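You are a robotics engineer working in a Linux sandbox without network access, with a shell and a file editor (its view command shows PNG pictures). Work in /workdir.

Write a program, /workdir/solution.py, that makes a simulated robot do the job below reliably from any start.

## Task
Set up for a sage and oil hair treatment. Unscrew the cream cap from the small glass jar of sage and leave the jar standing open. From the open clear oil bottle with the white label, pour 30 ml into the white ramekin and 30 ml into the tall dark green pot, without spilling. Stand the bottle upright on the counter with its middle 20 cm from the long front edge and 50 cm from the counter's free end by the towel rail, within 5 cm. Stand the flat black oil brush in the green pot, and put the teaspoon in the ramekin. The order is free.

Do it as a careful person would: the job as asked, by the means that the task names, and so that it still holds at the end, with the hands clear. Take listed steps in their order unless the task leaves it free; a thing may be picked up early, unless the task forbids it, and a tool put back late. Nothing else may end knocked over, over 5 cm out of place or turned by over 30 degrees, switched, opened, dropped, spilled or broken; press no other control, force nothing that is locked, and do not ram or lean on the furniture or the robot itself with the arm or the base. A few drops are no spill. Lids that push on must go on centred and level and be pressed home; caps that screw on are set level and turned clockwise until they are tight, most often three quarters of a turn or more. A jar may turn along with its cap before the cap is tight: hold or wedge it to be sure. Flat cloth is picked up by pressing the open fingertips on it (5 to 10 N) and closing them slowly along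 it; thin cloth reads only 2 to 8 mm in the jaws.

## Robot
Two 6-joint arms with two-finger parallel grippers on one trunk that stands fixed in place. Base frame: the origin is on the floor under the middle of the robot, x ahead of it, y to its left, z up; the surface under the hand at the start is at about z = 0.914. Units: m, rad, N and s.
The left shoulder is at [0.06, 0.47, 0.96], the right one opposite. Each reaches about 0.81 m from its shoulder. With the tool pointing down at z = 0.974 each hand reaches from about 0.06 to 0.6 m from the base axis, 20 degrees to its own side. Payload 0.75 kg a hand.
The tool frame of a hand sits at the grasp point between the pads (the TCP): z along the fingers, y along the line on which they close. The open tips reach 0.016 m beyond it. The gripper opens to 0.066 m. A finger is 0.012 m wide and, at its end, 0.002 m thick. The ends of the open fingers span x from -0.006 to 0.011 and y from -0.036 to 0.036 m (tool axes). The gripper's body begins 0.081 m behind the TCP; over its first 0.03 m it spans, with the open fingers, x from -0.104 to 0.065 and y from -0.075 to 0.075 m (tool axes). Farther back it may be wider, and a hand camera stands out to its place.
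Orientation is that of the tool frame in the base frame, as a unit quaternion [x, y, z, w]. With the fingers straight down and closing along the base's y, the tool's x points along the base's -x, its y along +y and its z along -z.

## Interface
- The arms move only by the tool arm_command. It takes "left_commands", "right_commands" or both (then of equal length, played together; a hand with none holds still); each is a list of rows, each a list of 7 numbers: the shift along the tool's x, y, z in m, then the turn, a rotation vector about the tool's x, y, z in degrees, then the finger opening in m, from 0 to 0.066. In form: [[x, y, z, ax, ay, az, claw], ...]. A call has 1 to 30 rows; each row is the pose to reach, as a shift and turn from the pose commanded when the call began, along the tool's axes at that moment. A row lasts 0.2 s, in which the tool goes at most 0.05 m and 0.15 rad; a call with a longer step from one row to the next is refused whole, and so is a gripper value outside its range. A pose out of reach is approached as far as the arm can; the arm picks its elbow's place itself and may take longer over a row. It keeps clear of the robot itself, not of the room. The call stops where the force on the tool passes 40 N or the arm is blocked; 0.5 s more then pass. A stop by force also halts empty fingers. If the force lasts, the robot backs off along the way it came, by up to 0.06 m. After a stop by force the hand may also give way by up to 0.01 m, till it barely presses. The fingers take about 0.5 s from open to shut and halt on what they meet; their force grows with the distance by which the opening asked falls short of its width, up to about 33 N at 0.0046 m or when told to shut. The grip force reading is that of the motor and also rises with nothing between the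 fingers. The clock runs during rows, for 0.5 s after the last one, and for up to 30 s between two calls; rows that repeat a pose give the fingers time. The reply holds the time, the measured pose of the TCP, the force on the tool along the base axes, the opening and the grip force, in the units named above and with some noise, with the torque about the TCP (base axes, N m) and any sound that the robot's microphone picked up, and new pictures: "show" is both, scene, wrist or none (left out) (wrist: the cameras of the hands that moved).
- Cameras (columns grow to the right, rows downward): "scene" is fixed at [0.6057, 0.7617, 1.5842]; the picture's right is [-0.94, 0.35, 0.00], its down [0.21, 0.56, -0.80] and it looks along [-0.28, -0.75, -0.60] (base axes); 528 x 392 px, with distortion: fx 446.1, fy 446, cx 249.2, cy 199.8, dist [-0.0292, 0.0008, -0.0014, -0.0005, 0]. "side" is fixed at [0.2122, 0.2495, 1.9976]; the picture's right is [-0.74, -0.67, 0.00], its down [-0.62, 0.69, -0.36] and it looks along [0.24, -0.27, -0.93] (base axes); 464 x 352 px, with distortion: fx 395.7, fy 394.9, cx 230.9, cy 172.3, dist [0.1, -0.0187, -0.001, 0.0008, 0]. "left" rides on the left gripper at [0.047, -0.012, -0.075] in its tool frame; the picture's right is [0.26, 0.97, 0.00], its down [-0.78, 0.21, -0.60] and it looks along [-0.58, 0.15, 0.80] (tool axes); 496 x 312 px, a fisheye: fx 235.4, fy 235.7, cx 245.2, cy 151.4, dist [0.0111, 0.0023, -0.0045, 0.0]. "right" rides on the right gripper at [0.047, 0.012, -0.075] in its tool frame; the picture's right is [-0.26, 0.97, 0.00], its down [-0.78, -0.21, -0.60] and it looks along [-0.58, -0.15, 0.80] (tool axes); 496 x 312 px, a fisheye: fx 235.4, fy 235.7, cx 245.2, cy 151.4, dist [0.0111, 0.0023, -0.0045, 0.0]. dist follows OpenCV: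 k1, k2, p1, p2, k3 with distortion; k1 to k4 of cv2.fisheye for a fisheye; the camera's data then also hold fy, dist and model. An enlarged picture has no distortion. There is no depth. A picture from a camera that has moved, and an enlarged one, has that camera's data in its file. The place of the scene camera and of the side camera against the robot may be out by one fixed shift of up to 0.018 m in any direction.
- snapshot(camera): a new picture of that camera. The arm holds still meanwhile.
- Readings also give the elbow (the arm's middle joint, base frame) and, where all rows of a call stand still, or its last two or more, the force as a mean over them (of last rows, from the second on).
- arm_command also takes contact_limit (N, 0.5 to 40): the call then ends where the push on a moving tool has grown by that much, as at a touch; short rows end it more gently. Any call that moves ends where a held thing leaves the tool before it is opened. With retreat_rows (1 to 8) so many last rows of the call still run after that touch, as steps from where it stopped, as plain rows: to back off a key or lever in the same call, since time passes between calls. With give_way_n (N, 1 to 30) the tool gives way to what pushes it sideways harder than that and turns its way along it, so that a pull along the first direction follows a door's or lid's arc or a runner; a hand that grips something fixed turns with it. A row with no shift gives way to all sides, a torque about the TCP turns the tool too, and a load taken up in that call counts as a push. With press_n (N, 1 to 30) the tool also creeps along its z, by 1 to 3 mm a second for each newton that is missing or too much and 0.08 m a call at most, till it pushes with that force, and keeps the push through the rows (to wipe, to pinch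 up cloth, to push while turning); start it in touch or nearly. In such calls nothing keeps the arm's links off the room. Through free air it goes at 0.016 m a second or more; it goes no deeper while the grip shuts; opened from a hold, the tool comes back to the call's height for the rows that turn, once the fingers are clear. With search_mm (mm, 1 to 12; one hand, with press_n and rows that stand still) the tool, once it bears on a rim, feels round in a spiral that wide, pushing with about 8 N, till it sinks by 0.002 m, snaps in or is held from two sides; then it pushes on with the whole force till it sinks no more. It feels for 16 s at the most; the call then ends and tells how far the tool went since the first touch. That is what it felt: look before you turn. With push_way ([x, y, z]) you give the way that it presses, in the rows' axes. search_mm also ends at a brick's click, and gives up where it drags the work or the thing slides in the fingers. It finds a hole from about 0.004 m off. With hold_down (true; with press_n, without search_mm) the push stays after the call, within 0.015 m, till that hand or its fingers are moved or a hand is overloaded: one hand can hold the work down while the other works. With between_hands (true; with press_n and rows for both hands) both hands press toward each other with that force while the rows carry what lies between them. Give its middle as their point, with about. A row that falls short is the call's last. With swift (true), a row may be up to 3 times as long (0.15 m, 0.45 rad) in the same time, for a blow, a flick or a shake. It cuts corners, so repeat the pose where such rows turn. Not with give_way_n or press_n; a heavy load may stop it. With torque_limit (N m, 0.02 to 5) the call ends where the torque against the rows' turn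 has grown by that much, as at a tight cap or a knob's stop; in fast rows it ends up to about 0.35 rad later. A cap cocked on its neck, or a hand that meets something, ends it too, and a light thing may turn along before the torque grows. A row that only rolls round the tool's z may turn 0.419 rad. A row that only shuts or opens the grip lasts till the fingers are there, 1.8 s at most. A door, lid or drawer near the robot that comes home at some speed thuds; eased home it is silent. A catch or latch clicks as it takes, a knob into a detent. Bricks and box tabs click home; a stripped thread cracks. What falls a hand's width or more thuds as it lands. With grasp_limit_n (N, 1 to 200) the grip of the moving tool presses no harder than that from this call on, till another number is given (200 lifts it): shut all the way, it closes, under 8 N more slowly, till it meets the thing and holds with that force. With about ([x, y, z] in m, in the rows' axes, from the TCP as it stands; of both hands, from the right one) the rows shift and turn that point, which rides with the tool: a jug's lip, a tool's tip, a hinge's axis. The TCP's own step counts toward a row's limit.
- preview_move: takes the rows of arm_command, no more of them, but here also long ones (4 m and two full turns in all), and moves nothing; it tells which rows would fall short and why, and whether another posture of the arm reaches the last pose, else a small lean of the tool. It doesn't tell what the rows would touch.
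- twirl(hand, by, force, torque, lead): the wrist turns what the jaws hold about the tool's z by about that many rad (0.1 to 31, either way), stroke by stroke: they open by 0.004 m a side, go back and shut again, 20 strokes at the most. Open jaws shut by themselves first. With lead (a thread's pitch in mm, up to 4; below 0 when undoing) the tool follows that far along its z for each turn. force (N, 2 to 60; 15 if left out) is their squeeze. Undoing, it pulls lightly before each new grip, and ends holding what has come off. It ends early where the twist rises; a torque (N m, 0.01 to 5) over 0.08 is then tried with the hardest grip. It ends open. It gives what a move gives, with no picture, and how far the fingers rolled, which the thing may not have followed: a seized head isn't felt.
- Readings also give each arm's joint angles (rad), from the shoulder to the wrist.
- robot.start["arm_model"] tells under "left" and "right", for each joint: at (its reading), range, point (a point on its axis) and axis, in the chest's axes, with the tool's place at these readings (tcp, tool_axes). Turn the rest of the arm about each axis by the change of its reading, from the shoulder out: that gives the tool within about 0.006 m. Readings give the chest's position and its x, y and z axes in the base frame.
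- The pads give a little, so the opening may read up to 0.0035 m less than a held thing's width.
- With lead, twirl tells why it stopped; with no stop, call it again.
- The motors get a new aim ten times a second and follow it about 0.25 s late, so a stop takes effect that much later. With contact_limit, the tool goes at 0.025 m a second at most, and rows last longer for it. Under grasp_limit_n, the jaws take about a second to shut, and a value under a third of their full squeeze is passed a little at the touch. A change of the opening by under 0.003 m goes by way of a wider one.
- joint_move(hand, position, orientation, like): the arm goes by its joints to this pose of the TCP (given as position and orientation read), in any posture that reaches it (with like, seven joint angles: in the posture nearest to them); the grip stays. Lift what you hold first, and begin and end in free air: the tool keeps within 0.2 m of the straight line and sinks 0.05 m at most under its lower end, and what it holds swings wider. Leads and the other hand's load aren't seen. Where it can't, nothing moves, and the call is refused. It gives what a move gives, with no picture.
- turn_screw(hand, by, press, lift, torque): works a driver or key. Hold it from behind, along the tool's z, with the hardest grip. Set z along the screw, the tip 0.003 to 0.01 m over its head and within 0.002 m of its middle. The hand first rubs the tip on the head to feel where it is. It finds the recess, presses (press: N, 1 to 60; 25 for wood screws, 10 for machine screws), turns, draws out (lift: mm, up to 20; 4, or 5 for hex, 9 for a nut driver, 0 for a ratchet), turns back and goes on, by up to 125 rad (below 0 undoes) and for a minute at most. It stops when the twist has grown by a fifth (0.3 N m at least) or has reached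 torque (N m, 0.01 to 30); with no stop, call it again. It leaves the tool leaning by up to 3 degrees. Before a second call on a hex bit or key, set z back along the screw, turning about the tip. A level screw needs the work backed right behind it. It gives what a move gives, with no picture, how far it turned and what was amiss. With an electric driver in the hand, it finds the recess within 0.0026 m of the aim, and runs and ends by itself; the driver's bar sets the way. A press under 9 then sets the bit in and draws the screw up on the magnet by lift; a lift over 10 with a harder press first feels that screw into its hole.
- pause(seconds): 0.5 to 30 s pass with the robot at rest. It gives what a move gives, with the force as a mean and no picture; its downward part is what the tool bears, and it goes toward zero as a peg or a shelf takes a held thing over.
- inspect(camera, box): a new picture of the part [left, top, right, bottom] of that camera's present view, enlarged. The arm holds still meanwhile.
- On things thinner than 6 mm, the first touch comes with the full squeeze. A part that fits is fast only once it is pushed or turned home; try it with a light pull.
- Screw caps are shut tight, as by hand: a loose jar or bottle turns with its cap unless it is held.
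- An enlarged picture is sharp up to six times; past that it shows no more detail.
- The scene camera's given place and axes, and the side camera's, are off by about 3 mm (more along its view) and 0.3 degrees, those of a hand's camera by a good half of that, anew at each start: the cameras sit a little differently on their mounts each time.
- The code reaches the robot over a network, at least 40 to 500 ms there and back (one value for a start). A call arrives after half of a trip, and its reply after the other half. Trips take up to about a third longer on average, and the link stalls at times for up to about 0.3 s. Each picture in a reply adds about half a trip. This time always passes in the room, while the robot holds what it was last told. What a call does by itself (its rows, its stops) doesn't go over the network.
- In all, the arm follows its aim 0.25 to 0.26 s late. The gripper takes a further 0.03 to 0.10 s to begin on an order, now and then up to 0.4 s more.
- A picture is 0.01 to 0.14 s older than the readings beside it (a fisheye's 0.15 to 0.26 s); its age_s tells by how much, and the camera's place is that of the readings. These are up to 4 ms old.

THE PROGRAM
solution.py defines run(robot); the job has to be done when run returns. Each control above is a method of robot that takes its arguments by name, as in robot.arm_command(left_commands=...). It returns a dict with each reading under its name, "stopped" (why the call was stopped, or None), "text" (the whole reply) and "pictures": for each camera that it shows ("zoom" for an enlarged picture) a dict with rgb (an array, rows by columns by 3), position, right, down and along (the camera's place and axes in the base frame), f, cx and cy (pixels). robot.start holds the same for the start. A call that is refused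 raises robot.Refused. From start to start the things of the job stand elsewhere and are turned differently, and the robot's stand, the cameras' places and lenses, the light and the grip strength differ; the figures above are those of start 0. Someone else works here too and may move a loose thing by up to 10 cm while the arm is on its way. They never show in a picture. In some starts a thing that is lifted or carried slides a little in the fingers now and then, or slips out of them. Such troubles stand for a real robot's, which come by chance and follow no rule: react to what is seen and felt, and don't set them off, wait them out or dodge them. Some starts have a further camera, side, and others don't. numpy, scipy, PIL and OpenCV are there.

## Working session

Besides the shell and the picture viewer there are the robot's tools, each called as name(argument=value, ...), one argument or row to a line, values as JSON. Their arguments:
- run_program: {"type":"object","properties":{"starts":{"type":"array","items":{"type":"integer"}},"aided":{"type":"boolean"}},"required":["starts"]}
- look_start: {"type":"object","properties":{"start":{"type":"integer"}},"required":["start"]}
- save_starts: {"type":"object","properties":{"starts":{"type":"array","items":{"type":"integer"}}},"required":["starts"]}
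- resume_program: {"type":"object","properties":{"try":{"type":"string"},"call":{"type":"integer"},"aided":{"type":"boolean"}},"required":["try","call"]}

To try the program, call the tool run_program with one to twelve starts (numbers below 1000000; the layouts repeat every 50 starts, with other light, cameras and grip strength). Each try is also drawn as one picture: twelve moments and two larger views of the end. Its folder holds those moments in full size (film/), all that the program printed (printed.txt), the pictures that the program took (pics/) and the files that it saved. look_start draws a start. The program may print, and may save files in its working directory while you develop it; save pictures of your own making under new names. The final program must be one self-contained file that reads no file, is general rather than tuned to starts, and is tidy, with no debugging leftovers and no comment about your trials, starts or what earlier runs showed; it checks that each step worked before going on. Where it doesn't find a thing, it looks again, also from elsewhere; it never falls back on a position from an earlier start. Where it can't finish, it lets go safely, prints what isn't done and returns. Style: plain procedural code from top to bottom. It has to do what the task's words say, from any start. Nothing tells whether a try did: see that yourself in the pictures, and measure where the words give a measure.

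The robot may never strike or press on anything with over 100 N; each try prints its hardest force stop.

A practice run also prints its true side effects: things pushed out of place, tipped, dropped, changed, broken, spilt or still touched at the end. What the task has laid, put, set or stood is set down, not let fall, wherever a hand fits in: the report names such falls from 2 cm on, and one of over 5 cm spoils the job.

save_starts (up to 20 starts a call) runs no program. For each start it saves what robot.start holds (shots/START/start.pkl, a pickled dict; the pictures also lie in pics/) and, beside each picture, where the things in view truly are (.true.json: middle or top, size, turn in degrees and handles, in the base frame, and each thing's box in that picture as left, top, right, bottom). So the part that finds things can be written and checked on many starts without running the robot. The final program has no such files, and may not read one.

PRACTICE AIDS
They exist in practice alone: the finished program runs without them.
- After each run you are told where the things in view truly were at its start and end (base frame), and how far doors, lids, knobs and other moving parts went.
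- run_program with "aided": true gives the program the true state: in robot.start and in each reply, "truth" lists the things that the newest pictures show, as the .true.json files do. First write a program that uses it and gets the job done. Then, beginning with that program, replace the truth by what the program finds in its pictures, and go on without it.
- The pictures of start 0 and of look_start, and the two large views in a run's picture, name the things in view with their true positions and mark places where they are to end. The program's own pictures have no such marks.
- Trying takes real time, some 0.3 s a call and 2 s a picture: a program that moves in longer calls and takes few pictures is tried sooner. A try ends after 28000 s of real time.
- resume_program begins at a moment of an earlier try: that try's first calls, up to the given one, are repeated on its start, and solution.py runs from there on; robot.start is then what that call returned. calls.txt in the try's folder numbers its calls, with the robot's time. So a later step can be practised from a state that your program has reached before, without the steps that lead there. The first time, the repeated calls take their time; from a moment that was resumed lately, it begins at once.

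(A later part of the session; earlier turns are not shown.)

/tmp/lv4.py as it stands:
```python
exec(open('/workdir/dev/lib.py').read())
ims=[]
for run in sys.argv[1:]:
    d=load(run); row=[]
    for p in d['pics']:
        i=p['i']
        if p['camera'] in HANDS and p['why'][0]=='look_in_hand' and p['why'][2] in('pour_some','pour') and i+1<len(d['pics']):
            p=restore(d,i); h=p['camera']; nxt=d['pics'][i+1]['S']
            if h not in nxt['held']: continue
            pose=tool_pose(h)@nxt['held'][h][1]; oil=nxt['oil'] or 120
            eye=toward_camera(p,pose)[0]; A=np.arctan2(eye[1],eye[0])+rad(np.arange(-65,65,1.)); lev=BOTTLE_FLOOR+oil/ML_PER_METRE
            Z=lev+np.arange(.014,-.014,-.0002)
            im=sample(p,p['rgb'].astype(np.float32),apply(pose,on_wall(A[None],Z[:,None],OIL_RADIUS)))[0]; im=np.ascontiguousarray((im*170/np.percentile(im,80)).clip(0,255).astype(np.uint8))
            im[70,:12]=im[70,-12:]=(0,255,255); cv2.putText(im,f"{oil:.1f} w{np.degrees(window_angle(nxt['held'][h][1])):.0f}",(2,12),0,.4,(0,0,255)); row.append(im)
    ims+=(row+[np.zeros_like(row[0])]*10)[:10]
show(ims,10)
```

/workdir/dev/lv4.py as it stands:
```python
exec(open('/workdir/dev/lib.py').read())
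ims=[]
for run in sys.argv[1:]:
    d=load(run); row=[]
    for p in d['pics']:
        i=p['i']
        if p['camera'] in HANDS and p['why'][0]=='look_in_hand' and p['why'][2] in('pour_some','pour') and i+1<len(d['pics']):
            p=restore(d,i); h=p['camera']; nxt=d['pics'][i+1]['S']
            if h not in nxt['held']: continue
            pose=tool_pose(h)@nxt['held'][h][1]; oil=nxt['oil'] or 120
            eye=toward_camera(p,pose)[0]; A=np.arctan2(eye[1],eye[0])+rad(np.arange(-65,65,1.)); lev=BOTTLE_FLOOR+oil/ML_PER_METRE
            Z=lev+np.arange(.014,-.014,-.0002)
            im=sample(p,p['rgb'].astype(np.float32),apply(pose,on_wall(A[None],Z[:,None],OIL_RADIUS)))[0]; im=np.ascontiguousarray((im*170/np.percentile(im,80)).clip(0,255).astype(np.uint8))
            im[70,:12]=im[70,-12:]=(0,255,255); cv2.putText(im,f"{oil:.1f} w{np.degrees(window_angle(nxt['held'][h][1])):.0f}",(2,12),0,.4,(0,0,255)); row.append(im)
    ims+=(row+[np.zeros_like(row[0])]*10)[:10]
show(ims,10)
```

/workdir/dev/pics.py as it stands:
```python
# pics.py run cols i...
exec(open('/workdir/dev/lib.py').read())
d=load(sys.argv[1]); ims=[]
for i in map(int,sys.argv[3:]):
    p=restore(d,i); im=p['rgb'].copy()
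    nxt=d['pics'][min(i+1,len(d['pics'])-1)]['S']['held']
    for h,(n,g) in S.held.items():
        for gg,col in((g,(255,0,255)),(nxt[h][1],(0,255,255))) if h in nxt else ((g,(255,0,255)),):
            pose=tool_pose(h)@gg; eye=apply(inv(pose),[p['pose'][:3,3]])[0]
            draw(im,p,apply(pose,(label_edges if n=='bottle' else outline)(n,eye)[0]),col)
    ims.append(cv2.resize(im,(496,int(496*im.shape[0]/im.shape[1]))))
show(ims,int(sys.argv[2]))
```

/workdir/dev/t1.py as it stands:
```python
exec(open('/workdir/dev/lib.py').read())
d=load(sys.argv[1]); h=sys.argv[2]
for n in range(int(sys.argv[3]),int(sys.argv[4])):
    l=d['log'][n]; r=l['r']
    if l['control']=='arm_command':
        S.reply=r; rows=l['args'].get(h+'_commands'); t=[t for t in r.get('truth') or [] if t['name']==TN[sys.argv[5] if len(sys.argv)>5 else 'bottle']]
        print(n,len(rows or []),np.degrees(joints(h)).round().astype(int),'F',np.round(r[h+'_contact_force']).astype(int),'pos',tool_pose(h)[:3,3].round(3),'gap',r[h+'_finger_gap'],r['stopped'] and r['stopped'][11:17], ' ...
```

run_program(
  starts=[354,355,357,358,359,366,367],
  aided=true,
)

```text
start 354: the program ran to its end; ended at 857 s after 457 calls; force stops 1, the hardest at 40 N; side effects: none; picture: runs/022_start354/film.png
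truly, at the start (base frame, m): sage jar middle [0.377, -0.299, 0.961], turned -143.0 degrees; coconut oil bottle middle [0.455, -0.175, 0.984], turned 130.0 degrees; oil dish middle [0.432, 0.026, 0.937], turned 87.0 degrees; brush pot middle [0.462, 0.188, 0.964], turned 85.0 degrees; counter front top [0.385, -0.4, 0.914], turned -180.0 degrees; oil brush middle [0.327, 0.282, 0.918], turned 1.0 degrees; teaspoon middle [0.302, -0.07, 0.921], turned 141.0 degrees; spice jar lid middle [0.377, -0.299, 1.005], turned -143.0 degrees; hair lock middle [0.71, -0.461, 1.213]; hair lock middle [0.71, -0.472, 1.214]; hair lock middle [0.71, -0.45, 1.213]; hair lock middle [0.71, -0.439, 1.208]; hair lock middle [0.71, -0.483, 1.218]; hair lock middle [0.71, -0.493, 1.222]; hair lock middle [0.71, -0.428, 1.212]; hair lock middle [0.71, -0.417, 1.217]
truly, at the end (base frame, m): sage jar middle [0.38, -0.297, 0.961], turned -143.0 degrees; coconut oil bottle middle [0.446, -0.121, 0.984], turned 117.0 degrees; oil dish middle [0.432, 0.026, 0.937], turned 87.0 degrees; brush pot middle [0.462, 0.188, 0.964], turned 85.0 degrees; counter front top [0.385, -0.4, 0.914], turned -180.0 degrees; oil brush middle [0.465, 0.165, 1.013], turned 98.0 degrees; teaspoon middle [0.454, 0.048, 0.956], turned -140.0 degrees; spice jar lid middle [0.335, -0.18, 0.922], turned -170.0 degrees
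truly, parts that move: pink clip lever turns from 0 (shut) to 34 (open) degrees: -0 at the start, -0 to -0 on the way, -0 at the end; black clip lever turns from 0 (shut) to 34 (open) degrees: -0 at the start, -0 to -0 on the way, -0 at the end; teal clip lever turns from 0 (shut) to 34 (open) degrees: -0 at the start, -0 to -0 on the way, -0 at the end; brown claw clip wing turns from 0 (shut) to 58 (open) degrees: -0 at the start, -0 to -0 on the way, -0 at the end; curling iron clamp turns from 0 (shut) to 24 (open) degrees: -0 at the start, -0 to -0 on the way, -0 at the end; curling iron dial turns from 0 (shut) to 240 (open) degrees: 0 at the start, 0 to 0 on the way, 0 at the end; top end chest drawer slides from 0 (shut) to 455 (open) mm: 0 at the start, 0 to 0 on the way, 0 at the end; second end chest drawer slides from 0 (shut) to 455 (open) mm: 0 at the start, 0 to 0 on the way, 0 at the end
While trying to pour 30 ml into the ramekin: the bottle is no longer where it was.
While trying to put the teaspoon in the ramekin: the fingers missed the spoon.
While trying to put the teaspoon in the ramekin: the fingers missed the spoon.
All done.

start 355: the program ran to its end; ended at 791 s after 526 calls; force stops 0; side effects: none; picture: runs/022_start355/film.png
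truly, at the start (base frame, m): sage jar middle [0.494, -0.121, 0.961], turned -63.0 degrees; coconut oil bottle middle [0.616, -0.177, 0.984], turned 71.0 degrees; oil dish middle [0.587, 0.095, 0.937], turned -82.0 degrees; brush pot middle [0.617, 0.229, 0.964], turned -66.0 degrees; counter front top [0.535, -0.35, 0.914], turned -180.0 degrees; oil brush middle [0.584, 0.345, 0.918], turned 159.0 degrees; teaspoon middle [0.484, 0.119, 0.921], turned -77.0 degrees; spice jar lid middle [0.494, -0.121, 1.005], turned -63.0 degrees
truly, at the end (base frame, m): sage jar middle [0.496, -0.122, 0.961], turned -63.0 degrees; coconut oil bottle middle [0.602, -0.075, 0.984], turned -26.0 degrees; oil dish middle [0.587, 0.095, 0.937], turned -81.0 degrees; brush pot middle [0.617, 0.229, 0.964], turned -66.0 degrees; counter front top [0.535, -0.35, 0.914], turned -180.0 degrees; oil brush middle [0.638, 0.238, 1.013], turned -157.0 degrees; teaspoon middle [0.57, 0.068, 0.956], turned 60.0 degrees; spice jar lid middle [0.493, -0.229, 0.922], turned -118.0 degrees
truly, parts that move: pink clip lever turns from 0 (shut) to 34 (open) degrees: -0 at the start, -0 to -0 on the way, -0 at the end; black clip lever turns from 0 (shut) to 34 (open) degrees: -0 at the start, -0 to -0 on the way, -0 at the end; teal clip lever turns from 0 (shut) to 34 (open) degrees: -0 at the start, -0 to -0 on the way, -0 at the end; brown claw clip wing turns from 0 (shut) to 58 (open) degrees: -0 at the start, -0 to -0 on the way, -0 at the end; top end chest drawer slides from 0 (shut) to 455 (open) mm: 0 at the start, 0 to 0 on the way, 0 at the end; curling iron clamp turns from 0 (shut) to 24 (open) degrees: -0 at the start, -0 to -0 on the way, -0 at the end; curling iron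 dial turns from 0 (shut) to 240 (open) degrees: 0 at the start, 0 to 0 on the way, 0 at the end
All done.

start 357: the program ran to its end; ended at 673 s after 424 calls; force stops 1, the hardest at 40 N; side effects: none; picture: runs/022_start357/film.png
truly, at the start (base frame, m): sage jar middle [0.412, -0.176, 0.961], turned 145.0 degrees; coconut oil bottle middle [0.502, -0.167, 0.984], turned 47.0 degrees; oil dish middle [0.531, 0.04, 0.937], turned 4.0 degrees; brush pot middle [0.538, 0.172, 0.964], turned -26.0 degrees; counter front top [0.435, -0.4, 0.914], turned -180.0 degrees; oil brush middle [0.45, 0.277, 0.918], turned 166.0 degrees; teaspoon middle [0.36, -0.02, 0.921], turned -178.0 degrees; spice jar lid middle [0.412, -0.176, 1.005], turned 145.0 degrees
truly, at the end (base frame, m): sage jar middle [0.413, -0.178, 0.961], turned 149.0 degrees; coconut oil bottle middle [0.5, -0.126, 0.984], turned -41.0 degrees; oil dish middle [0.531, 0.04, 0.937], turned 4.0 degrees; brush pot middle [0.538, 0.172, 0.964], turned -26.0 degrees; counter front top [0.435, -0.4, 0.914], turned -180.0 degrees; oil brush middle [0.56, 0.179, 1.013], turned -159.0 degrees; teaspoon middle [0.564, 0.031, 0.957], turned 159.0 degrees; spice jar lid middle [0.357, -0.243, 0.922], turned 90.0 degrees
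truly, parts that move: pink clip lever turns from 0 (shut) to 34 (open) degrees: -0 at the start, -0 to -0 on the way, -0 at the end; black clip lever turns from 0 (shut) to 34 (open) degrees: -0 at the start, -0 to -0 on the way, -0 at the end; teal clip lever turns from 0 (shut) to 34 (open) degrees: -0 at the start, -0 to -0 on the way, -0 at the end; brown claw clip wing turns from 0 (shut) to 58 (open) degrees: -0 at the start, -0 to -0 on the way, -0 at the end; top end chest drawer slides from 0 (shut) to 455 (open) mm: 0 at the start, 0 to 0 on the way, 0 at the end; curling iron clamp turns from 0 (shut) to 24 (open) degrees: -0 at the start, -0 to -0 on the way, -0 at the end; second end chest drawer slides from 0 (shut) to 455 (open) mm: 0 at the start, 0 to 0 on the way, 0 at the end; curling iron dial turns from 0 (shut) to 240 (open) degrees: 0 at the start, 0 to 0 on the way, 0 at the end
While trying to pour 30 ml into the pot: the bottle is no longer where it was.
All done.

start 358: the program ran to its end; ended at 563 s after 425 calls; force stops 0; side effects: none; picture: runs/022_start358/film.png
truly, at the start (base frame, m): sage jar middle [0.447, -0.344, 0.961], turned 170.0 degrees; coconut oil bottle middle [0.568, -0.178, 0.984], turned 44.0 degrees; oil dish middle [0.531, -0.058, 0.937], turned 2.0 degrees; brush pot middle [0.546, 0.078, 0.964], turned -71.0 degrees; counter front top [0.485, -0.5, 0.914], turned 180.0 degrees; oil brush middle [0.401, 0.139, 0.918], turned -74.0 degrees; teaspoon middle [0.443, -0.107, 0.921], turned -86.0 degrees; spice jar lid middle [0.447, -0.344, 1.005], turned 170.0 degrees
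truly, at the end (base frame, m): sage jar middle [0.445, -0.345, 0.961], turned 169.0 degrees; coconut oil bottle middle [0.546, -0.225, 0.984], turned 33.0 degrees; oil dish middle [0.531, -0.058, 0.937], turned 2.0 degrees; brush pot middle [0.546, 0.078, 0.964], turned -71.0 degrees; counter front top [0.485, -0.5, 0.914], turned 180.0 degrees; oil brush middle [0.569, 0.075, 1.013], turned 173.0 degrees; teaspoon middle [0.548, -0.025, 0.958], turned -120.0 degrees; spice jar lid middle [0.439, -0.195, 0.922], turned 111.0 degrees
truly, parts that move: black clip lever turns from 0 (shut) to 34 (open) degrees: -0 at the start, -0 to -0 on the way, -0 at the end; pink clip lever turns from 0 (shut) to 34 (open) degrees: -0 at the start, -0 to -0 on the way, -0 at the end; teal clip lever turns from 0 (shut) to 34 (open) degrees: -0 at the start, -0 to -0 on the way, -0 at the end; top end chest drawer slides from 0 (shut) to 455 (open) mm: 0 at the start, 0 to 0 on the way, 0 at the end; curling iron clamp turns from 0 (shut) to 24 (open) degrees: -0 at the start, -0 to -0 on the way, -0 at the end; brown claw clip wing turns from 0 (shut) to 58 (open) degrees: -0 at the start, -0 to -0 on the way, -0 at the end; curling iron dial turns from 0 (shut) to 240 (open) degrees: 0 at the start, 0 to 0 on the way, 0 at the end
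All done.

start 359: the program ran to its end; ended at 770 s after 444 calls; force stops 0; side effects: none; picture: runs/022_start359/film.png
truly, at the start (base frame, m): sage jar middle [0.529, -0.369, 0.961], turned -17.0 degrees; coconut oil bottle middle [0.499, -0.11, 0.984], turned -119.0 degrees; oil dish middle [0.566, 0.028, 0.937], turned -94.0 degrees; brush pot middle [0.557, 0.231, 0.964], turned 81.0 degrees; counter front top [0.435, -0.45, 0.914], turned -180.0 degrees; oil brush middle [0.38, 0.214, 0.918], turned 90.0 degrees; teaspoon middle [0.369, -0.029, 0.921], turned -174.0 degrees; spice jar lid middle [0.529, -0.369, 1.005], turned -17.0 degrees
truly, at the end (base frame, m): sage jar middle [0.526, -0.369, 0.961], turned -14.0 degrees; coconut oil bottle middle [0.495, -0.163, 0.984], turned 101.0 degrees; oil dish middle [0.566, 0.028, 0.937], turned -94.0 degrees; brush pot middle [0.557, 0.231, 0.964], turned 81.0 degrees; counter front top [0.435, -0.45, 0.914], turned -180.0 degrees; oil brush middle [0.559, 0.208, 1.013], turned 96.0 degrees; teaspoon middle [0.567, -0.004, 0.956], turned 107.0 degrees; spice jar lid middle [0.389, -0.204, 0.922], turned -36.0 degrees
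truly, parts that move: black clip lever turns from 0 (shut) to 34 (open) degrees: -0 at the start, -0 to -0 on the way, -0 at the end; pink clip lever turns from 0 (shut) to 34 (open) degrees: -0 at the start, -0 to -0 on the way, -0 at the end; teal clip lever turns from 0 (shut) to 34 (open) degrees: -0 at the start, -0 to -0 on the way, -0 at the end; brown claw clip wing turns from 0 (shut) to 58 (open) degrees: -0 at the start, -0 to -0 on the way, -0 at the end; top end chest drawer slides from 0 (shut) to 455 (open) mm: 0 at the start, 0 to 0 on the way, 0 at the end; curling iron clamp turns from 0 (shut) to 24 (open) degrees: -0 at the start, -0 to -0 on the way, -0 at the end; second end chest drawer slides from 0 (shut) to 455 (open) mm: 0 at the start, 0 to 0 on the way, 0 at the end; curling iron dial turns from 0 (shut) to 240 (open) degrees: 0 at the start, 0 to 0 on the way, 0 at the end
All done.

start 366: the program ran to its end; ended at 809 s after 457 calls; force stops 1, the hardest at 40 N; side effects: none; picture: runs/022_start366/film.png
truly, at the start (base frame, m): sage jar middle [0.531, -0.333, 0.961], turned 112.0 degrees; coconut oil bottle middle [0.482, -0.151, 0.984], turned -102.0 degrees; oil dish middle [0.547, -0.045, 0.937], turned -112.0 degrees; brush pot middle [0.472, 0.118, 0.964], turned 93.0 degrees; counter front top [0.435, -0.45, 0.914], turned -180.0 degrees; oil brush middle [0.554, 0.194, 0.918], turned 89.0 degrees; teaspoon middle [0.331, 0.056, 0.921], turned -88.0 degrees; spice jar lid middle [0.531, -0.333, 1.005], turned 112.0 degrees
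truly, at the end (base frame, m): sage jar middle [0.535, -0.333, 0.961], turned 122.0 degrees; coconut oil bottle middle [0.496, -0.166, 0.984], turned 3.0 degrees; oil dish middle [0.547, -0.045, 0.937], turned -112.0 degrees; brush pot middle [0.472, 0.118, 0.964], turned 93.0 degrees; counter front top [0.435, -0.45, 0.914], turned -180.0 degrees; oil brush middle [0.47, 0.095, 1.013], turned 85.0 degrees; teaspoon middle [0.574, -0.026, 0.956], turned -139.0 degrees; spice jar lid middle [0.384, -0.203, 0.922], turned 103.0 degrees
truly, parts that move: black clip lever turns from 0 (shut) to 34 (open) degrees: -0 at the start, -0 to -0 on the way, -0 at the end; pink clip lever turns from 0 (shut) to 34 (open) degrees: -0 at the start, -0 to -0 on the way, -0 at the end; teal clip lever turns from 0 (shut) to 34 (open) degrees: -0 at the start, -0 to -0 on the way, -0 at the end; brown claw clip wing turns from 0 (shut) to 58 (open) degrees: -0 at the start, -0 to -0 on the way, -0 at the end; curling iron clamp turns from 0 (shut) to 24 (open) degrees: -0 at the start, -0 to -0 on the way, -0 at the end; top end chest drawer slides from 0 (shut) to 455 (open) mm: 0 at the start, 0 to 0 on the way, 0 at the end; curling iron dial turns from 0 (shut) to 240 (open) degrees: 0 at the start, 0 to 0 on the way, 0 at the end
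While trying to stand the bottle at its place: the bottle is no longer where it was.
All done.

start 367: the program ran to its end; ended at 630 s after 405 calls; force stops 0; side effects: none; picture: runs/022_start367/film.png
truly, at the start (base frame, m): sage jar middle [0.474, -0.303, 0.961], turned 119.0 degrees; coconut oil bottle middle [0.564, -0.162, 0.984], turned 99.0 degrees; oil dish middle [0.545, -0.025, 0.937], turned 117.0 degrees; brush pot middle [0.479, 0.117, 0.964], turned -159.0 degrees; counter front top [0.485, -0.45, 0.914], turned -180.0 degrees; oil brush middle [0.462, 0.258, 0.918], turned 179.0 degrees; teaspoon middle [0.412, -0.146, 0.921], turned 124.0 degrees; spice jar lid middle [0.474, -0.303, 1.005], turned 119.0 degrees
truly, at the end (base frame, m): sage jar middle [0.475, -0.303, 0.961], turned 118.0 degrees; coconut oil bottle middle [0.55, -0.172, 0.984], turned 103.0 degrees; oil dish middle [0.545, -0.025, 0.937], turned 117.0 degrees; brush pot middle [0.479, 0.117, 0.964], turned -159.0 degrees; counter front top [0.485, -0.45, 0.914], turned -180.0 degrees; oil brush middle [0.502, 0.122, 1.013], turned -169.0 degrees; teaspoon middle [0.576, -0.015, 0.956], turned -159.0 degrees; spice jar lid middle [0.44, -0.2, 0.922], turned 86.0 degrees
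truly, parts that move: black clip lever turns from 0 (shut) to 34 (open) degrees: -0 at the start, -0 to -0 on the way, -0 at the end; pink clip lever turns from 0 (shut) to 34 (open) degrees: -0 at the start, -0 to -0 on the way, -0 at the end; teal clip lever turns from 0 (shut) to 34 (open) degrees: -0 at the start, -0 to -0 on the way, -0 at the end; brown claw clip wing turns from 0 (shut) to 58 (open) degrees: -0 at the start, -0 to -0 on the way, -0 at the end; top end chest drawer slides from 0 (shut) to 455 (open) mm: 0 at the start, 0 to 0 on the way, 0 at the end; curling iron clamp turns from 0 (shut) to 24 (open) degrees: -0 at the start, -0 to -0 on the way, -0 at the end; second end chest drawer slides from 0 (shut) to 455 (open) mm: 0 at the start, 0 to 0 on the way, 0 at the end
All done.
```

```bash
cd /workdir; python3 dev/judge.py 022; for r in 354 357 366; do echo == $r; grep -v "reg " runs/022_start$r/trace.txt | grep -B32 -A3 "bottle is no longer" | cut -c1-170 | grep -v "fit label" | tail -34; done
```

```text
022_start354 bottle 4 tilt 0 | brush 23 z1.013 | spoon 31 z0.956 | cap z0.922 | jar 4 | F 37 | {'ramekin': 31.6, 'pot': 29.9} False
      [39 p21 t94] PRINT While trying to pour 30 ml into the ramekin: the bottle is no longer where it was.
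      [44 p23 t106] SEARCH bottle true[4, 0, 0] yaw-130 tilt0/0
      [220 p73 t439] PRINT While trying to put the teaspoon in the ramekin: the fingers missed the spoon.
      [227 p76 t451] look_over MOVED spoon d[-8.3, 12.3, 0.0] r[0.0, 0.0, 14.1] true[4, -3, 0] yaw-4 tilt0/18
      [242 p78 t487] PRINT While trying to put the teaspoon in the ramekin: the fingers missed the spoon.
      [248 p81 t499] look_over MOVED spoon d[-3.6, 16.7, 0.0] r[0.0, 0.0, 20.4] true[-1, -3, 0] yaw3 tilt0/8
      [431 p134 t816] REPLY arm_command stopped in row 1 (left hand): the force on the tool passed its limit at 40 N (the readings are from after the stop); the commanded pose 
022_start355 bottle 5 tilt 0 | brush 23 z1.013 | spoon 32 z0.956 | cap z0.922 | jar 2 | F 34 | {'ramekin': 30.6, 'pot': 31.8} False
022_start357 bottle 6 tilt 0 | brush 23 z1.013 | spoon 34 z0.957 | cap z0.922 | jar 2 | F 37 | {'ramekin': 29.5, 'pot': 28.9} False
      [140 p45 t238] PRINT While trying to pour 30 ml into the pot: the bottle is no longer where it was.
      [145 p47 t249] SEARCH bottle true[-21, 16, 0] yaw93 tilt0/0
      [367 p101 t595] REPLY arm_command stopped in row 1 (right hand): the force on the tool passed its limit at 40 N (the readings are from after the stop); the commanded pose
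      [370 p101 t598] REPLY arm_command right hand out of reach, approached as far as the arm can: row 1 (row 1: the arm can't take that pose from this posture; short by 0.0 m 
022_start358 bottle 6 tilt 0 | brush 23 z1.013 | spoon 37 z0.958 | cap z0.922 | jar 2 | F 30 | {'ramekin': 29.2, 'pot': 40.8} True
022_start359 bottle 9 tilt 0 | brush 23 z1.013 | spoon 32 z0.956 | cap z0.922 | jar 3 | F 40 | {'ramekin': 29.8, 'pot': 29.6} True
      [193 p72 t360] REPLY arm_command left hand out of reach, approached as far as the arm can: row 1 (row 1: the arm can't take that pose from this posture; short by 0.01 m a
      [287 p98 t518] REPLY arm_command left hand out of reach, approached as far as the arm can: row 18 (row 18: the arm can't take that pose from this posture; short by 0.008 
      [288 p98 t520] REPLY arm_command left hand out of reach, approached as far as the arm can: row 4 (row 4: the arm can't take that pose from this posture; short by 0.011 m 
022_start366 bottle 6 tilt 0 | brush 23 z1.013 | spoon 33 z0.956 | cap z0.922 | jar 4 | F 36 | {'ramekin': 28.7, 'pot': 30.0} False
      [172 p56 t338] PRINT While trying to stand the bottle at its place: the bottle is no longer where it was.
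      [177 p58 t350] SEARCH bottle true[3, 0, 0] yaw-18 tilt0/0
      [419 p110 t749] REPLY arm_command stopped in row 1 (left hand): the force on the tool passed its limit at 40 N (the readings are from after the stop); the commanded pose 
022_start367 bottle 2 tilt 0 | brush 24 z1.013 | spoon 33 z0.956 | cap z0.922 | jar 1 | F 37 | {'ramekin': 30.3, 'pot': 30.6} True
== 354
[35 p18 t84]    fit bottle [18, 6, 7] 0.721 1 d[-0.5, 0.2, 0.0] r[0.0, 0.0, 0.0]
[35 p18 t84]    fit brush [18, 6, 7] 0.862 1 d[-1.1, 0.7, 0.0] r[0.0, 0.0, 0.6]
[35 p18 t84]    fit brush [18, 6, 7] 0.241 1 d[0.8, 2.3, 0.0] r[0.0, 0.0, -1.0]
[35 p18 t84]    fit brush [18, 6, 7] 0.253 1 d[-1.0, -0.6, 0.0] r[0.0, 0.0, 0.3]
[35 p18 t84]    fit spoon [18, 6, 7] 0.765 1 d[4.3, 2.4, 0.0] r[0.0, 0.0, 1.1]
[35 p18 t84]    fit spoon [18, 6, 7] 0.65 1 d[-14.8, 0.4, 0.0] r[0.0, 0.0, 0.0]
[35 p18 t84]    fit spoon [18, 6, 7] 0.5 0.806 d[-1.9, 1.7, 0.0] r[0.0, 0.0, -1.8]
[35 p18 t84] survey ['scene'] 0.245 0.377 [-0.005 -0.003] ['pot true[4, 0, 0] yaw-85 tilt0/0', 'ramekin true[3, -2, 0] yaw-87 tilt0/0', 'jar true[1, -5, 0] yaw143 tilt0/0
[35 p18 t84] ===== pour 30 ml into the ramekin
[38 p20 t94]    fit bottle [20] 0.716 1 d[-3.2, -2.2, 0.9] r[0.0, 0.0, 2.0]
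[38 p20 t94]    fit bottle [20] 0.736 1 d[-0.8, -0.7, 0.4] r[0.0, 0.0, 0.6]
[38 p20 t94]    fit bottle [20] 0.789 1 d[-0.6, -1.0, -0.2] r[0.0, 0.0, 1.8]
[38 p20 t94]    fit bottle [20] 0.793 1 d[0.0, 0.0, 0.0] r[0.0, 0.0, 0.0]
[38 p20 t94]    fit bottle [20] 0.785 0.97 d[0.1, -1.0, 2.6] r[0.0, 0.0, -0.1]
[38 p20 t94]    fit bottle [20] 0.771 1 d[0.0, 0.0, 0.0] r[0.0, 0.0, 0.0]
[38 p20 t94]    fit bottle [20] 0.709 1 d[-3.6, -2.6, -1.6] r[0.0, 0.0, 0.5]
[38 p20 t94]    fit bottle [20] 0.743 1 d[-0.9, -0.4, -0.0] r[0.0, 0.0, 0.0]
[39 p21 t94]    fit bottle [21] 0.619 1 d[3.0, 4.1, 0.0] r[0.0, 0.0, 0.0]
[39 p21 t94]    fit bottle [21] 0.619 1 d[2.5, 7.1, 0.0] r[0.0, 0.0, 0.0]
[39 p21 t94]    fit bottle [21] 0.464 1 d[1.1, -2.5, 0.0] r[0.0, 0.0, 0.0]
[39 p21 t94]    fit bottle [21] 0.169 1 d[2.1, 0.5, 0.0] r[0.0, 0.0, 0.0]
[39 p21 t94] check_place bottle d[3.0, 4.1, 0.0] r[0.0, 0.0, 0.0] true[5, 1, 0] yaw-130 tilt0/0
[39 p21 t94]    fit bottle [20] 0.748 1 d[-3.4, -3.0, 1.1] r[0.0, 0.0, 3.2]
[39 p21 t94]    fit bottle [20] 0.759 1 d[0.0, 0.0, 0.0] r[0.0, 0.0, 0.0]
[39 p21 t94]    fit bottle [20] 0.789 1 d[-0.4, -0.7, 0.0] r[0.0, 0.0, 1.4]
[39 p21 t94]    fit bottle [20] 0.793 1 d[0.0, 0.0, 0.0] r[0.0, 0.0, 0.0]
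[39 p21 t94]    fit bottle [20] 0.776 1 d[1.0, -0.5, 1.9] r[0.0, 0.0, -0.8]
[39 p21 t94]    fit bottle [20] 0.772 1 d[-0.1, -0.1, 0.6] r[0.0, 0.0, 0.3]
[39 p21 t94]    fit bottle [20] 0.785 1 d[-4.0, -3.5, -1.9] r[0.0, 0.0, 1.9]
[39 p21 t94]    fit bottle [20] 0.792 1 d[0.0, 0.0, 0.0] r[0.0, 0.0, 0.0]
[39 p21 t94] PRINT While trying to pour 30 ml into the ramekin: the bottle is no longer where it was.
[40 p21 t98] fingers right 0.066 0.066 z 0.0745 F [ -5.2 -11.5   1. ]
[44 p23 t106]    fit bottle [22, 23] 0.491 1 d[0.8, 0.2, 0.0] r[0.0, 0.0, 0.0]
[44 p23 t106]    fit bottle [22, 23] 0.619 1 d[1.8, 9.0, 0.0] r[0.0, 0.0, 0.0]
== 357
[113 p39 t203]    fit bottle [39] 0.827 1 d[0.0, -0.1, -1.2] r[-0.0, 0.2, 1.0]
[113 p39 t203]    fit bottle [39] 0.835 1 d[-0.1, 0.0, 0.0] r[-0.0, -0.1, -0.7]
[113 p39 t203] in_hand right bottle d[-0.2, 0.0, -0.1] r[-0.0, -0.2, 0.2] gap 0.0431 true[-4, 3, 3] yaw3 tilt0/1
[113 p39 t203] LEVEL 0.0603 0.0541 0.0644 window 70.8
[113 p39 t203] POURED ramekin want 3.7 got 4.7 sum 29.5 left 90.3 e -0.10 miss 2.3
[113 p39 t203] ===== pour 30 ml into the pot
[117 p41 t210] in_hand right bottle d[-0.0, 0.0, 0.0] r[0.0, -0.0, 0.0] gap 0.0431 true[-5, 3, 3] yaw4 tilt0/1
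[118 p42 t210] reach right [[50, 46, 58, 73, 56, -92], [50, 48, 60, 76, 55, -96]]
[133 p42 t224] fingers right 0.066 0.0659 z 0.0512 F [-5.4 -5.5 -0.4]
[139 p44 t238]    fit bottle [44] 0.933 1 d[3.1, -1.2, 2.6] r[0.0, 0.0, -3.0]
[139 p44 t238]    fit bottle [44] 0.932 1 d[0.3, -0.1, 0.1] r[0.0, 0.0, -0.2]
[139 p44 t238]    fit bottle [44] 0.935 1 d[-0.1, -0.0, -0.0] r[0.0, 0.0, -2.0]
[139 p44 t238]    fit bottle [44] 0.932 1 d[0.1, 0.0, 0.0] r[0.0, 0.0, -0.2]
[139 p44 t238]    fit bottle [44] 0.931 1 d[3.2, -1.1, 5.6] r[0.0, 0.0, -1.7]
[139 p44 t238]    fit bottle [44] 0.932 1 d[0.3, -0.1, 0.0] r[0.0, 0.0, -0.2]
[139 p44 t238]    fit bottle [44] 0.931 1 d[3.2, -1.2, -0.4] r[0.0, 0.0, -1.9]
[139 p44 t238]    fit bottle [44] 0.932 1 d[0.2, -0.0, 0.0] r[0.0, 0.0, -0.2]
[140 p45 t238]    fit bottle [45] 0.65 1 d[-0.2, 1.4, 0.0] r[0.0, 0.0, 0.0]
[140 p45 t238] check_place bottle d[-0.2, 1.4, 0.0] r[0.0, 0.0, -0.0] true[-4, 3, 0] yaw3 tilt0/0
[140 p45 t238]    fit bottle [44] 0.931 1 d[3.7, -1.0, 2.6] r[0.0, 0.0, -2.0]
[140 p45 t238]    fit bottle [44] 0.932 1 d[0.4, -0.1, 0.0] r[0.0, 0.0, -0.2]
[140 p45 t238]    fit bottle [44] 0.935 1 d[-0.0, -0.0, 0.0] r[0.0, 0.0, -2.1]
[140 p45 t238]    fit bottle [44] 0.932 1 d[-0.0, -0.0, -0.0] r[0.0, 0.0, -0.1]
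[140 p45 t238]    fit bottle [44] 0.931 1 d[3.8, -1.1, 5.5] r[0.0, 0.0, -2.0]
[140 p45 t238]    fit bottle [44] 0.932 1 d[0.2, -0.0, 0.1] r[0.0, 0.0, 0.0]
[140 p45 t238]    fit bottle [44] 0.919 1 d[1.3, -0.7, 0.5] r[0.0, 0.0, -1.5]
[140 p45 t238]    fit bottle [44] 0.918 1 d[0.0, 0.0, 0.0] r[0.0, 0.0, 0.0]
[140 p45 t238] PRINT While trying to pour 30 ml into the pot: the bottle is no longer where it was.
[141 p45 t242] fingers left 0.066 0.0662 z 0.0736 F [12.  -2.6 -4.3]
[145 p47 t249]    fit bottle [46, 47] 0.792 1 d[-0.8, -0.0, 0.0] r[0.0, 0.0, 0.0]
[145 p47 t249]    fit bottle [46, 47] 0.503 1 d[4.3, -2.5, 0.0] r[0.0, 0.0, 0.0]
== 366
[146 p52 t296] reach left [[-77, 45, 59, -108, -66, 81], [-77, 47, 61, -107, -65, 77]]
[160 p52 t313] fingers left 0.066 0.0662 z 0.0392 F [-2.7  9.2  2.6]
[167 p54 t332]    fit bottle [54] 0.546 1 d[-2.8, 2.6, 1.4] r[0.0, 0.0, 1.5]
[167 p54 t332]    fit bottle [54] 0.555 1 d[-0.2, 0.3, 0.1] r[0.0, 0.0, 1.1]
[167 p54 t332]    fit bottle [54] 0.822 1 d[-7.7, 2.3, -0.5] r[0.0, 0.0, -1.5]
[167 p54 t332]    fit bottle [54] 0.874 1 d[0.0, -0.1, 0.4] r[0.0, 0.0, 2.4]
[167 p54 t332]    fit bottle [54] 0.557 1 d[-2.6, 3.0, 4.3] r[0.0, 0.0, 0.1]
[167 p54 t332]    fit bottle [54] 0.559 1 d[-0.0, 0.0, 0.0] r[0.0, 0.0, -0.1]
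[167 p54 t332]    fit bottle [54] 0.557 1 d[-2.6, 3.0, -1.6] r[0.0, 0.0, -1.5]
[167 p54 t332]    fit bottle [54] 0.559 1 d[-0.1, 0.0, -0.0] r[0.0, 0.0, 0.0]
[167 p54 t332] look_at bottle right d[-10.1, 3.5, 0.0] r[0.0, 0.0, -12.5] true[-2, 8, 0] yaw-16 tilt0/0
[167 p54 t332] reach right [[25, 22, 100, 67, 78, -118], [34, 23, 98, 71, 71, -115]]
[171 p55 t338]    fit bottle [55] 0.767 1 d[0.5, 1.5, 3.6] r[0.0, 0.0, -2.8]
[171 p55 t338]    fit bottle [55] 0.763 1 d[0.0, 0.0, 0.0] r[0.0, 0.0, 0.0]
[171 p55 t338]    fit bottle [55] 0.768 1 d[0.0, 0.0, 0.0] r[0.0, 0.0, 0.0]
[171 p55 t338]    fit bottle [55] 0.768 1 d[0.0, 0.0, 0.0] r[0.0, 0.0, 0.0]
[171 p55 t338]    fit bottle [55] 0.732 1 d[-0.3, -1.3, 5.2] r[0.0, 0.0, 3.5]
[171 p55 t338]    fit bottle [55] 0.722 1 d[0.5, 1.7, 0.8] r[0.0, 0.0, 1.7]
[171 p55 t338]    fit bottle [55] 0.768 1 d[0.3, 1.3, 0.6] r[0.0, 0.0, -0.4]
[171 p55 t338]    fit bottle [55] 0.77 1 d[0.0, 0.0, 0.0] r[0.0, 0.0, 0.0]
[172 p56 t338]    fit bottle [56] 0.768 0.814 d[8.3, 1.3, 0.0] r[0.0, 0.0, 0.0]
[172 p56 t338] check_place bottle d[8.3, 1.3, 0.0] r[0.0, 0.0, -0.0] true[6, 10, 0] yaw-16 tilt0/0
[172 p56 t338]    fit bottle [55] 0.754 1 d[0.2, 1.4, 3.3] r[0.0, 0.0, -4.9]
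[172 p56 t338]    fit bottle [55] 0.728 1 d[0.0, 0.0, 0.0] r[0.0, 0.0, 0.0]
[172 p56 t338]    fit bottle [55] 0.766 1 d[-0.3, 0.0, 0.4] r[0.0, 0.0, -1.7]
[172 p56 t338]    fit bottle [55] 0.765 1 d[0.0, 0.0, 0.0] r[0.0, 0.0, 0.0]
[172 p56 t338]    fit bottle [55] 0.734 1 d[-0.7, -1.8, 5.0] r[0.0, 0.0, 3.7]
[172 p56 t338]    fit bottle [55] 0.734 1 d[-0.0, 0.6, 0.3] r[0.0, 0.0, -0.0]
[172 p56 t338]    fit bottle [55] 0.744 1 d[0.2, 0.7, 0.0] r[0.0, 0.0, -8.7]
[172 p56 t338]    fit bottle [55] 0.682 1 d[0.3, -0.0, -0.0] r[0.0, 0.0, 2.9]
[172 p56 t338] PRINT While trying to stand the bottle at its place: the bottle is no longer where it was.
[173 p56 t342] fingers right 0.066 0.0661 z 0.0626 F [-9.3 -6.   2. ]
[177 p58 t350]    fit bottle [57, 58] 0.519 1 d[-2.6, -4.5, 0.0] r[0.0, 0.0, 0.0]
[177 p58 t350]    fit bottle [57, 58] 0.225 1 d[-1.7, -11.9, 0.0] r[0.0, 0.0, 0.0]
```

```bash
cd /workdir; grep -v "reg " runs/022_start358/trace.txt | awk '/===== pour 30 ml into the ramekin/{f=1} /===== stand/{f=0} f' | grep -v "fit bottle\|fit pot\|fit ramekin" | head -75 | cut -c1-150; python3 dev/lv4.py 022_start358 022_start355 022_start354
```

```text
[36 p19 t72] ===== pour 30 ml into the ramekin
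[41 p22 t82] look_at bottle right d[-2.7, -0.5, 0.0] r[0.0, 0.0, 43.1] true[0, 1, 0] yaw-1 tilt0/0
[43 p23 t91] look_at bottle right d[5.8, -0.4, 0.0] r[0.0, 0.0, -3.5] true[5, 5, 0] yaw-4 tilt0/0
[43 p23 t91] reach right [[36, 12, 115, 50, -19, -38], [33, 21, 100, 59, -14, -49]]
[52 p24 t99] look_at bottle right d[-1.6, 3.1, 0.0] r[0.0, 0.0, 0.1] true[2, 6, 0] yaw-4 tilt0/0
[57 p24 t105]  glide right True [ 0.1  1.2 -0.2]
[58 p24 t107] fingers right 0 0.0428 z 0.0484 F [-7.3 -3.2  4.2]
[61 p25 t110]    fit label 0.747 0.275 d[-0.7, 0.8, 0.1] r[0.0, 0.4, 0.9]
[61 p25 t110]    fit label 0.972 0.247 d[-1.5, 1.1, -0.3] r[0.3, 1.2, 1.4]
[61 p25 t110]    fit label 0.981 0.0485 d[-0.2, 0.1, -0.0] r[0.0, 0.2, 0.1]
[61 p25 t110] in_hand right bottle d[-1.4, 1.7, 4.5] r[0.1, 0.6, 1.8] gap 0.0428 true[1, 6, 5] yaw-3 tilt0/1
[66 p28 t117]    fit label 0.952 0.329 d[-1.1, 0.3, -0.5] r[0.2, 0.6, 0.3]
[66 p28 t117]    fit label 0.952 0.186 d[-0.0, 0.1, -0.2] r[0.2, 0.2, -0.2]
[66 p28 t117]    fit label 0.944 0.0721 d[-0.2, 0.0, -0.0] r[0.0, 0.2, -0.1]
[66 p28 t117] in_hand right bottle d[-1.1, 0.3, -0.5] r[0.2, 0.6, 0.3] gap 0.0428 true[-2, 5, 4] yaw-2 tilt1/0
[68 p30 t117] check_place ramekin d[-0.6, 1.7, 0.0] r[0.0, 0.0, 0.0] true[1, 3, 0] yaw-2 tilt0/0
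[68 p30 t117] reach right [[33, 19, 97, 89, 46, -106], [38, 28, 88, 90, 42, -7]]
[70 p31 t120]    fit label 0.954 0.245 d[-0.2, -0.4, 0.0] r[0.0, 0.1, -0.1]
[70 p31 t120] in_hand right bottle d[0.0, 0.0, 0.0] r[0.0, 0.0, -0.0] gap 0.0428 true[-3, 4, 5] yaw-2 tilt0/1
[70 p31 t120] LEVEL 0.078 0.0632 0.0938 window 67.9
[70 p31 t120]    fit label 0.954 0.245 d[-0.2, -0.4, 0.0] r[0.0, 0.1, -0.1]
[72 p33 t120] check_place ramekin d[0.2, 0.1, 0.0] r[0.0, 0.0, 0.0] true[1, 4, 0] yaw-2 tilt0/0
[77 p33 t134] TIP right 18.6 84.75 84.86 1.7
[78 p34 t134]    fit label 0.945 0.104 d[-0.1, -0.0, -0.1] r[0.1, 0.2, 0.0]
[78 p34 t134] in_hand right bottle d[0.0, -0.0, 0.0] r[0.0, -0.0, 0.0] gap 0.0428 true[-3, 6, 5] yaw-3 tilt1/1
[78 p34 t134] LEVEL 0.0691 0.0577 0.0746 window 67.9
[78 p34 t134]    fit label 0.945 0.104 d[-0.1, -0.0, -0.1] r[0.1, 0.2, 0.0]
[78 p34 t134] POURED ramekin want 18.6 got 14.5 sum 14.5 left 104.7 e -0.32 miss 3.0
[80 p36 t134] check_place ramekin d[-0.4, 0.2, 0.0] r[0.0, 0.0, 0.0] true[1, 4, 0] yaw-2 tilt0/0
[85 p36 t148] TIP right 9.92 85.62 85.99 1
[86 p37 t148]    fit label 0.964 0.315 d[-0.5, 0.0, -0.3] r[0.0, 0.1, -0.1]
[86 p37 t148]    fit label 0.964 0.153 d[-0.4, 0.2, -0.2] r[0.2, 0.4, 0.0]
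[86 p37 t148]    fit label 0.963 0.042 d[-0.0, -0.0, -0.0] r[-0.0, 0.0, -0.0]
[86 p37 t148] in_hand right bottle d[-0.5, 0.0, -0.3] r[0.0, 0.1, -0.1] gap 0.0428 true[-3, 5, 5] yaw-3 tilt0/1
[86 p37 t148] LEVEL 0.0636 0.055 0.0693 window 68.1
[86 p37 t148]    fit label 0.963 0.042 d[-0.0, -0.0, -0.0] r[-0.0, 0.0, -0.0]
[86 p37 t148] POURED ramekin want 9.9 got 9.0 sum 23.4 left 95.7 e -0.42 miss 2.8
[88 p39 t148] check_place ramekin d[0.2, -0.1, 0.0] r[0.0, 0.0, 0.0] true[1, 4, 0] yaw-2 tilt0/0
[93 p39 t161] TIP right 4.55 85.91 86.33 0.6
[94 p40 t161]    fit label 0.966 0.436 d[0.5, 0.1, 0.4] r[0.1, 0.2, -0.0]
[94 p40 t161]    fit label 0.966 0.27 d[-1.6, 1.8, -0.3] r[0.7, 1.0, 1.6]
[94 p40 t161]    fit label 0.966 0.0413 d[-0.0, 0.0, -0.0] r[0.0, 0.0, 0.0]
[94 p40 t161] in_hand right bottle d[0.5, 0.1, 0.4] r[0.1, 0.2, -0.0] gap 0.0428 true[-3, 5, 5] yaw-3 tilt1/1
[94 p40 t161] LEVEL 0.061 0.054 0.0649 window 68.1
[94 p40 t161]    fit label 0.966 0.0413 d[-0.0, 0.0, -0.0] r[0.0, 0.0, 0.0]
[94 p40 t161] POURED ramekin want 4.5 got 4.3 sum 27.7 left 91.5 e -0.46 miss 3.1
[96 p42 t161] check_place ramekin d[0.2, -0.0, 0.0] r[0.0, 0.0, 0.0] true[1, 4, 0] yaw-2 tilt0/0
[101 p42 t175] TIP right 1.97 85.91 86.20 0.5
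[102 p43 t175]    fit label 0.965 0.256 d[-0.3, -0.0, -0.0] r[-0.0, -0.1, 0.1]
[102 p43 t175] in_hand right bottle d[-0.0, -0.0, 0.0] r[-0.0, -0.0, 0.0] gap 0.0428 true[-3, 5, 5] yaw-4 tilt0/1
[102 p43 t175] LEVEL 0.0601 0.0539 0.0622 window 68.1
[102 p43 t175]    fit label 0.965 0.256 d[-0.3, -0.0, -0.0] r[-0.0, -0.1, 0.1]
[102 p43 t175] POURED ramekin want 2.0 got 1.4 sum 29.2 left 90.0 e -0.54 miss 3.1
[102 p43 t175] ===== pour 30 ml into the pot
[109 p48 t179]    fit label 0.972 0.367 d[-0.1, -0.0, -0.0] r[-0.2, -0.4, 0.2]
[109 p48 t179]    fit label 0.972 0.0766 d[0.7, -0.4, 0.1] r[-0.4, -0.5, 0.1]
[109 p48 t179]    fit label 0.972 0.0367 d[0.1, -0.0, 0.0] r[-0.0, -0.1, -0.0]
[109 p48 t179] in_hand right bottle d[-0.1, -0.0, -0.0] r[-0.2, -0.4, 0.2] gap 0.0428 true[-3, 5, 5] yaw-3 tilt1/2
[111 p50 t179] check_place pot d[-0.7, -1.6, 0.0] r[0.0, 0.0, 0.0] true[1, 3, 0] yaw71 tilt0/0
[111 p50 t179] reach right [[46, 36, 60, 63, 37, -67], [49, 51, 36, 51, 39, 51]]
[113 p51 t182]    fit label 0.975 0.148 d[0.3, -0.1, 0.1] r[-0.0, 0.0, 0.1]
[113 p51 t182] in_hand right bottle d[0.0, -0.0, 0.0] r[0.0, 0.0, -0.0] gap 0.0428 true[-3, 5, 5] yaw-3 tilt0/1
[113 p51 t182] LEVEL 0.0598 0.0564 0.0638 window 67.8
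[113 p51 t182]    fit label 0.975 0.148 d[0.3, -0.1, 0.1] r[-0.0, 0.0, 0.1]
[115 p53 t182] check_place pot d[0.0, 0.0, 0.0] r[0.0, 0.0, 0.0] true[1, 3, 0] yaw71 tilt0/0
[120 p53 t197] TIP right 18.6 89.50 89.53 1.9
[121 p54 t197]    fit label 0.975 0.131 d[-0.0, 0.1, 0.2] r[0.0, -0.0, 0.1]
[121 p54 t197] in_hand right bottle d[0.0, -0.0, 0.0] r[0.0, -0.0, -0.0] gap 0.0428 true[-3, 5, 4] yaw-3 tilt1/1
[121 p54 t197] LEVEL 0.0489 0.0399 0.0565 window 67.8
[121 p54 t197]    fit label 0.975 0.131 d[-0.0, 0.1, 0.2] r[0.0, -0.0, 0.1]
[121 p54 t197] POURED pot want 18.6 got 17.8 sum 17.8 left 71.8 e -0.60 miss 2.6
[123 p56 t197] check_place pot d[0.0, 0.0, 0.0] r[0.0, 0.0, 0.0] true[1, 3, 0] yaw71 tilt0/0
[128 p56 t210] TIP right 7.92 90.22 90.83 0.5
[129 p57 t210]    fit label 0.978 0.0819 d[0.1, 0.1, 0.0] r[-0.0, -0.1, 0.1]
[129 p57 t210] in_hand right bottle d[0.0, 0.0, -0.0] r[-0.0, -0.0, -0.0] gap 0.0428 true[-2, 4, 5] yaw-3 tilt1/0
```

View /workdir/v/a.png

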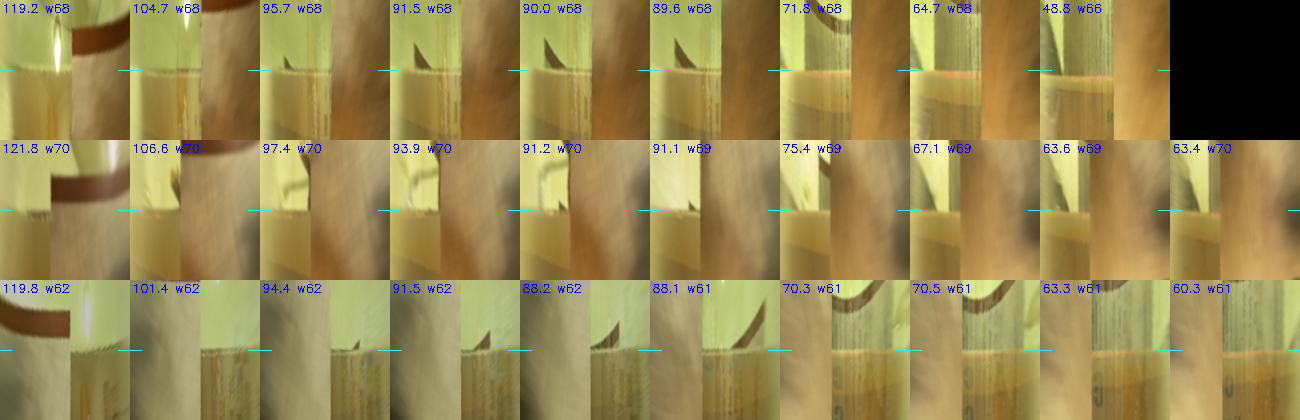

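```bash
cd /workdir; grep -v "reg " runs/022_start358/trace.txt | awk '/^\[129 /{f=1} /===== stand/{f=0} f' | cut -c1-150; python3 dev/t1.py 022_start358 right 115 140 | cut -c1-200; python3 dev/pics.py 022_start358 2 57 60
```

```text
[129 p57 t210]    fit label 0.978 0.0819 d[0.1, 0.1, 0.0] r[-0.0, -0.1, 0.1]
[129 p57 t210] in_hand right bottle d[0.0, 0.0, -0.0] r[-0.0, -0.0, -0.0] gap 0.0428 true[-2, 4, 5] yaw-3 tilt1/0
[129 p57 t210] LEVEL 0.0446 0.0374 0.0494 window 67.8
[129 p57 t210]    fit label 0.978 0.0819 d[0.1, 0.1, 0.0] r[-0.0, -0.1, 0.1]
[129 p57 t210] POURED pot want 7.9 got 7.1 sum 24.9 left 64.7 e -0.68 miss 1.6
[131 p59 t210]    fit pot [58, 59, 57] 0.41 1 d[0.0, 0.0, 0.0] r[0.0, 0.0, 0.0]
[131 p59 t210]    fit pot [58, 59, 57] 0.41 1 d[-0.4, -1.6, 0.0] r[0.0, 0.0, 0.0]
[131 p59 t210] check_place pot d[0.0, 0.0, 0.0] r[0.0, 0.0, 0.0] true[1, 3, 0] yaw71 tilt0/0
[136 p59 t226] TIP right 3.68 90.41 90.25 3.1
[137 p60 t226]    fit label 0.91 0.844 d[-1.2, 0.0, 1.4] r[1.0, 2.0, 1.5]
[137 p60 t226]    fit bottle [60] 0.833 1 d[-2.3, 0.2, 1.3] r[0.8, 2.6, 1.5]
[137 p60 t226]    fit bottle [60] 0.833 1 d[-0.4, 0.2, -0.1] r[0.3, 0.4, -0.1]
[137 p60 t226]    fit label 0.899 0.143 d[1.7, -0.3, 0.3] r[-0.1, -1.2, 0.3]
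[137 p60 t226]    fit label 0.949 0.104 d[-1.4, 0.6, -0.3] r[0.5, 1.0, -0.2]
[137 p60 t226] in_hand right bottle d[-1.2, 0.0, 1.4] r[1.0, 2.0, 1.5] gap 0.043 true[-2, 6, 7] yaw-3 tilt2/4
[137 p60 t226] LEVEL 0.0349 0.0349 0.0458 window 66.3
[137 p60 t226]    fit label 0.949 0.104 d[-1.4, 0.6, -0.3] r[0.5, 1.0, -0.2]
[137 p60 t226] POURED pot want 3.7 got 15.9 sum 40.8 left 48.8 e 0.18 miss 5.5
115 14 [49 51 36 51 39 35] F [-11 -12  -2] pos [0.465 0.147 1.048] gap 0.0428 None  ([0.48, 0.125, 1.051], 80)
116 7 [49 51 36 51 39 46] F [-6 -8  0] pos [0.464 0.147 1.048] gap 0.0428 None  ([0.48, 0.124, 1.049], 89)
118 15 [ 49  52  35  51  39 -51] F [-19 -19  -5] pos [0.464 0.147 1.048] gap 0.0428 None  ([0.464, 0.135, 1.068], 1)
123 14 [49 52 36 51 39 36] F [ -9 -10  -4] pos [0.464 0.148 1.044] gap 0.0428 None  ([0.48, 0.126, 1.048], 80)
124 8 [49 52 35 51 40 48] F [-19 -20  -4] pos [0.464 0.148 1.048] gap 0.0428 None  ([0.479, 0.125, 1.048], 90)
126 16 [ 49  52  36  51  39 -52] F [-3 -4 -1] pos [0.465 0.148 1.043] gap 0.0428 None  ([0.464, 0.136, 1.063], 0)
131 14 [49 52 36 51 39 36] F [2 2 0] pos [0.464 0.148 1.046] gap 0.0428 None  ([0.48, 0.127, 1.048], 81)
132 7 [49 52 36 51 39 46] F [10 10  2] pos [0.465 0.148 1.042] gap 0.043 None  ([0.481, 0.126, 1.042], 92)
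134 16 [ 49  52  35  50  40 -50] F [-20 -20  -4] pos [0.464 0.148 1.048] gap 0.043 None  ([0.464, 0.137, 1.069], 4)
139 25 [ 35  17 111  66 -30 -48] F [2 2 4] pos [ 0.55  -0.232  0.977] gap 0.0414 None  ([0.534, -0.236, 0.998], 4)
```

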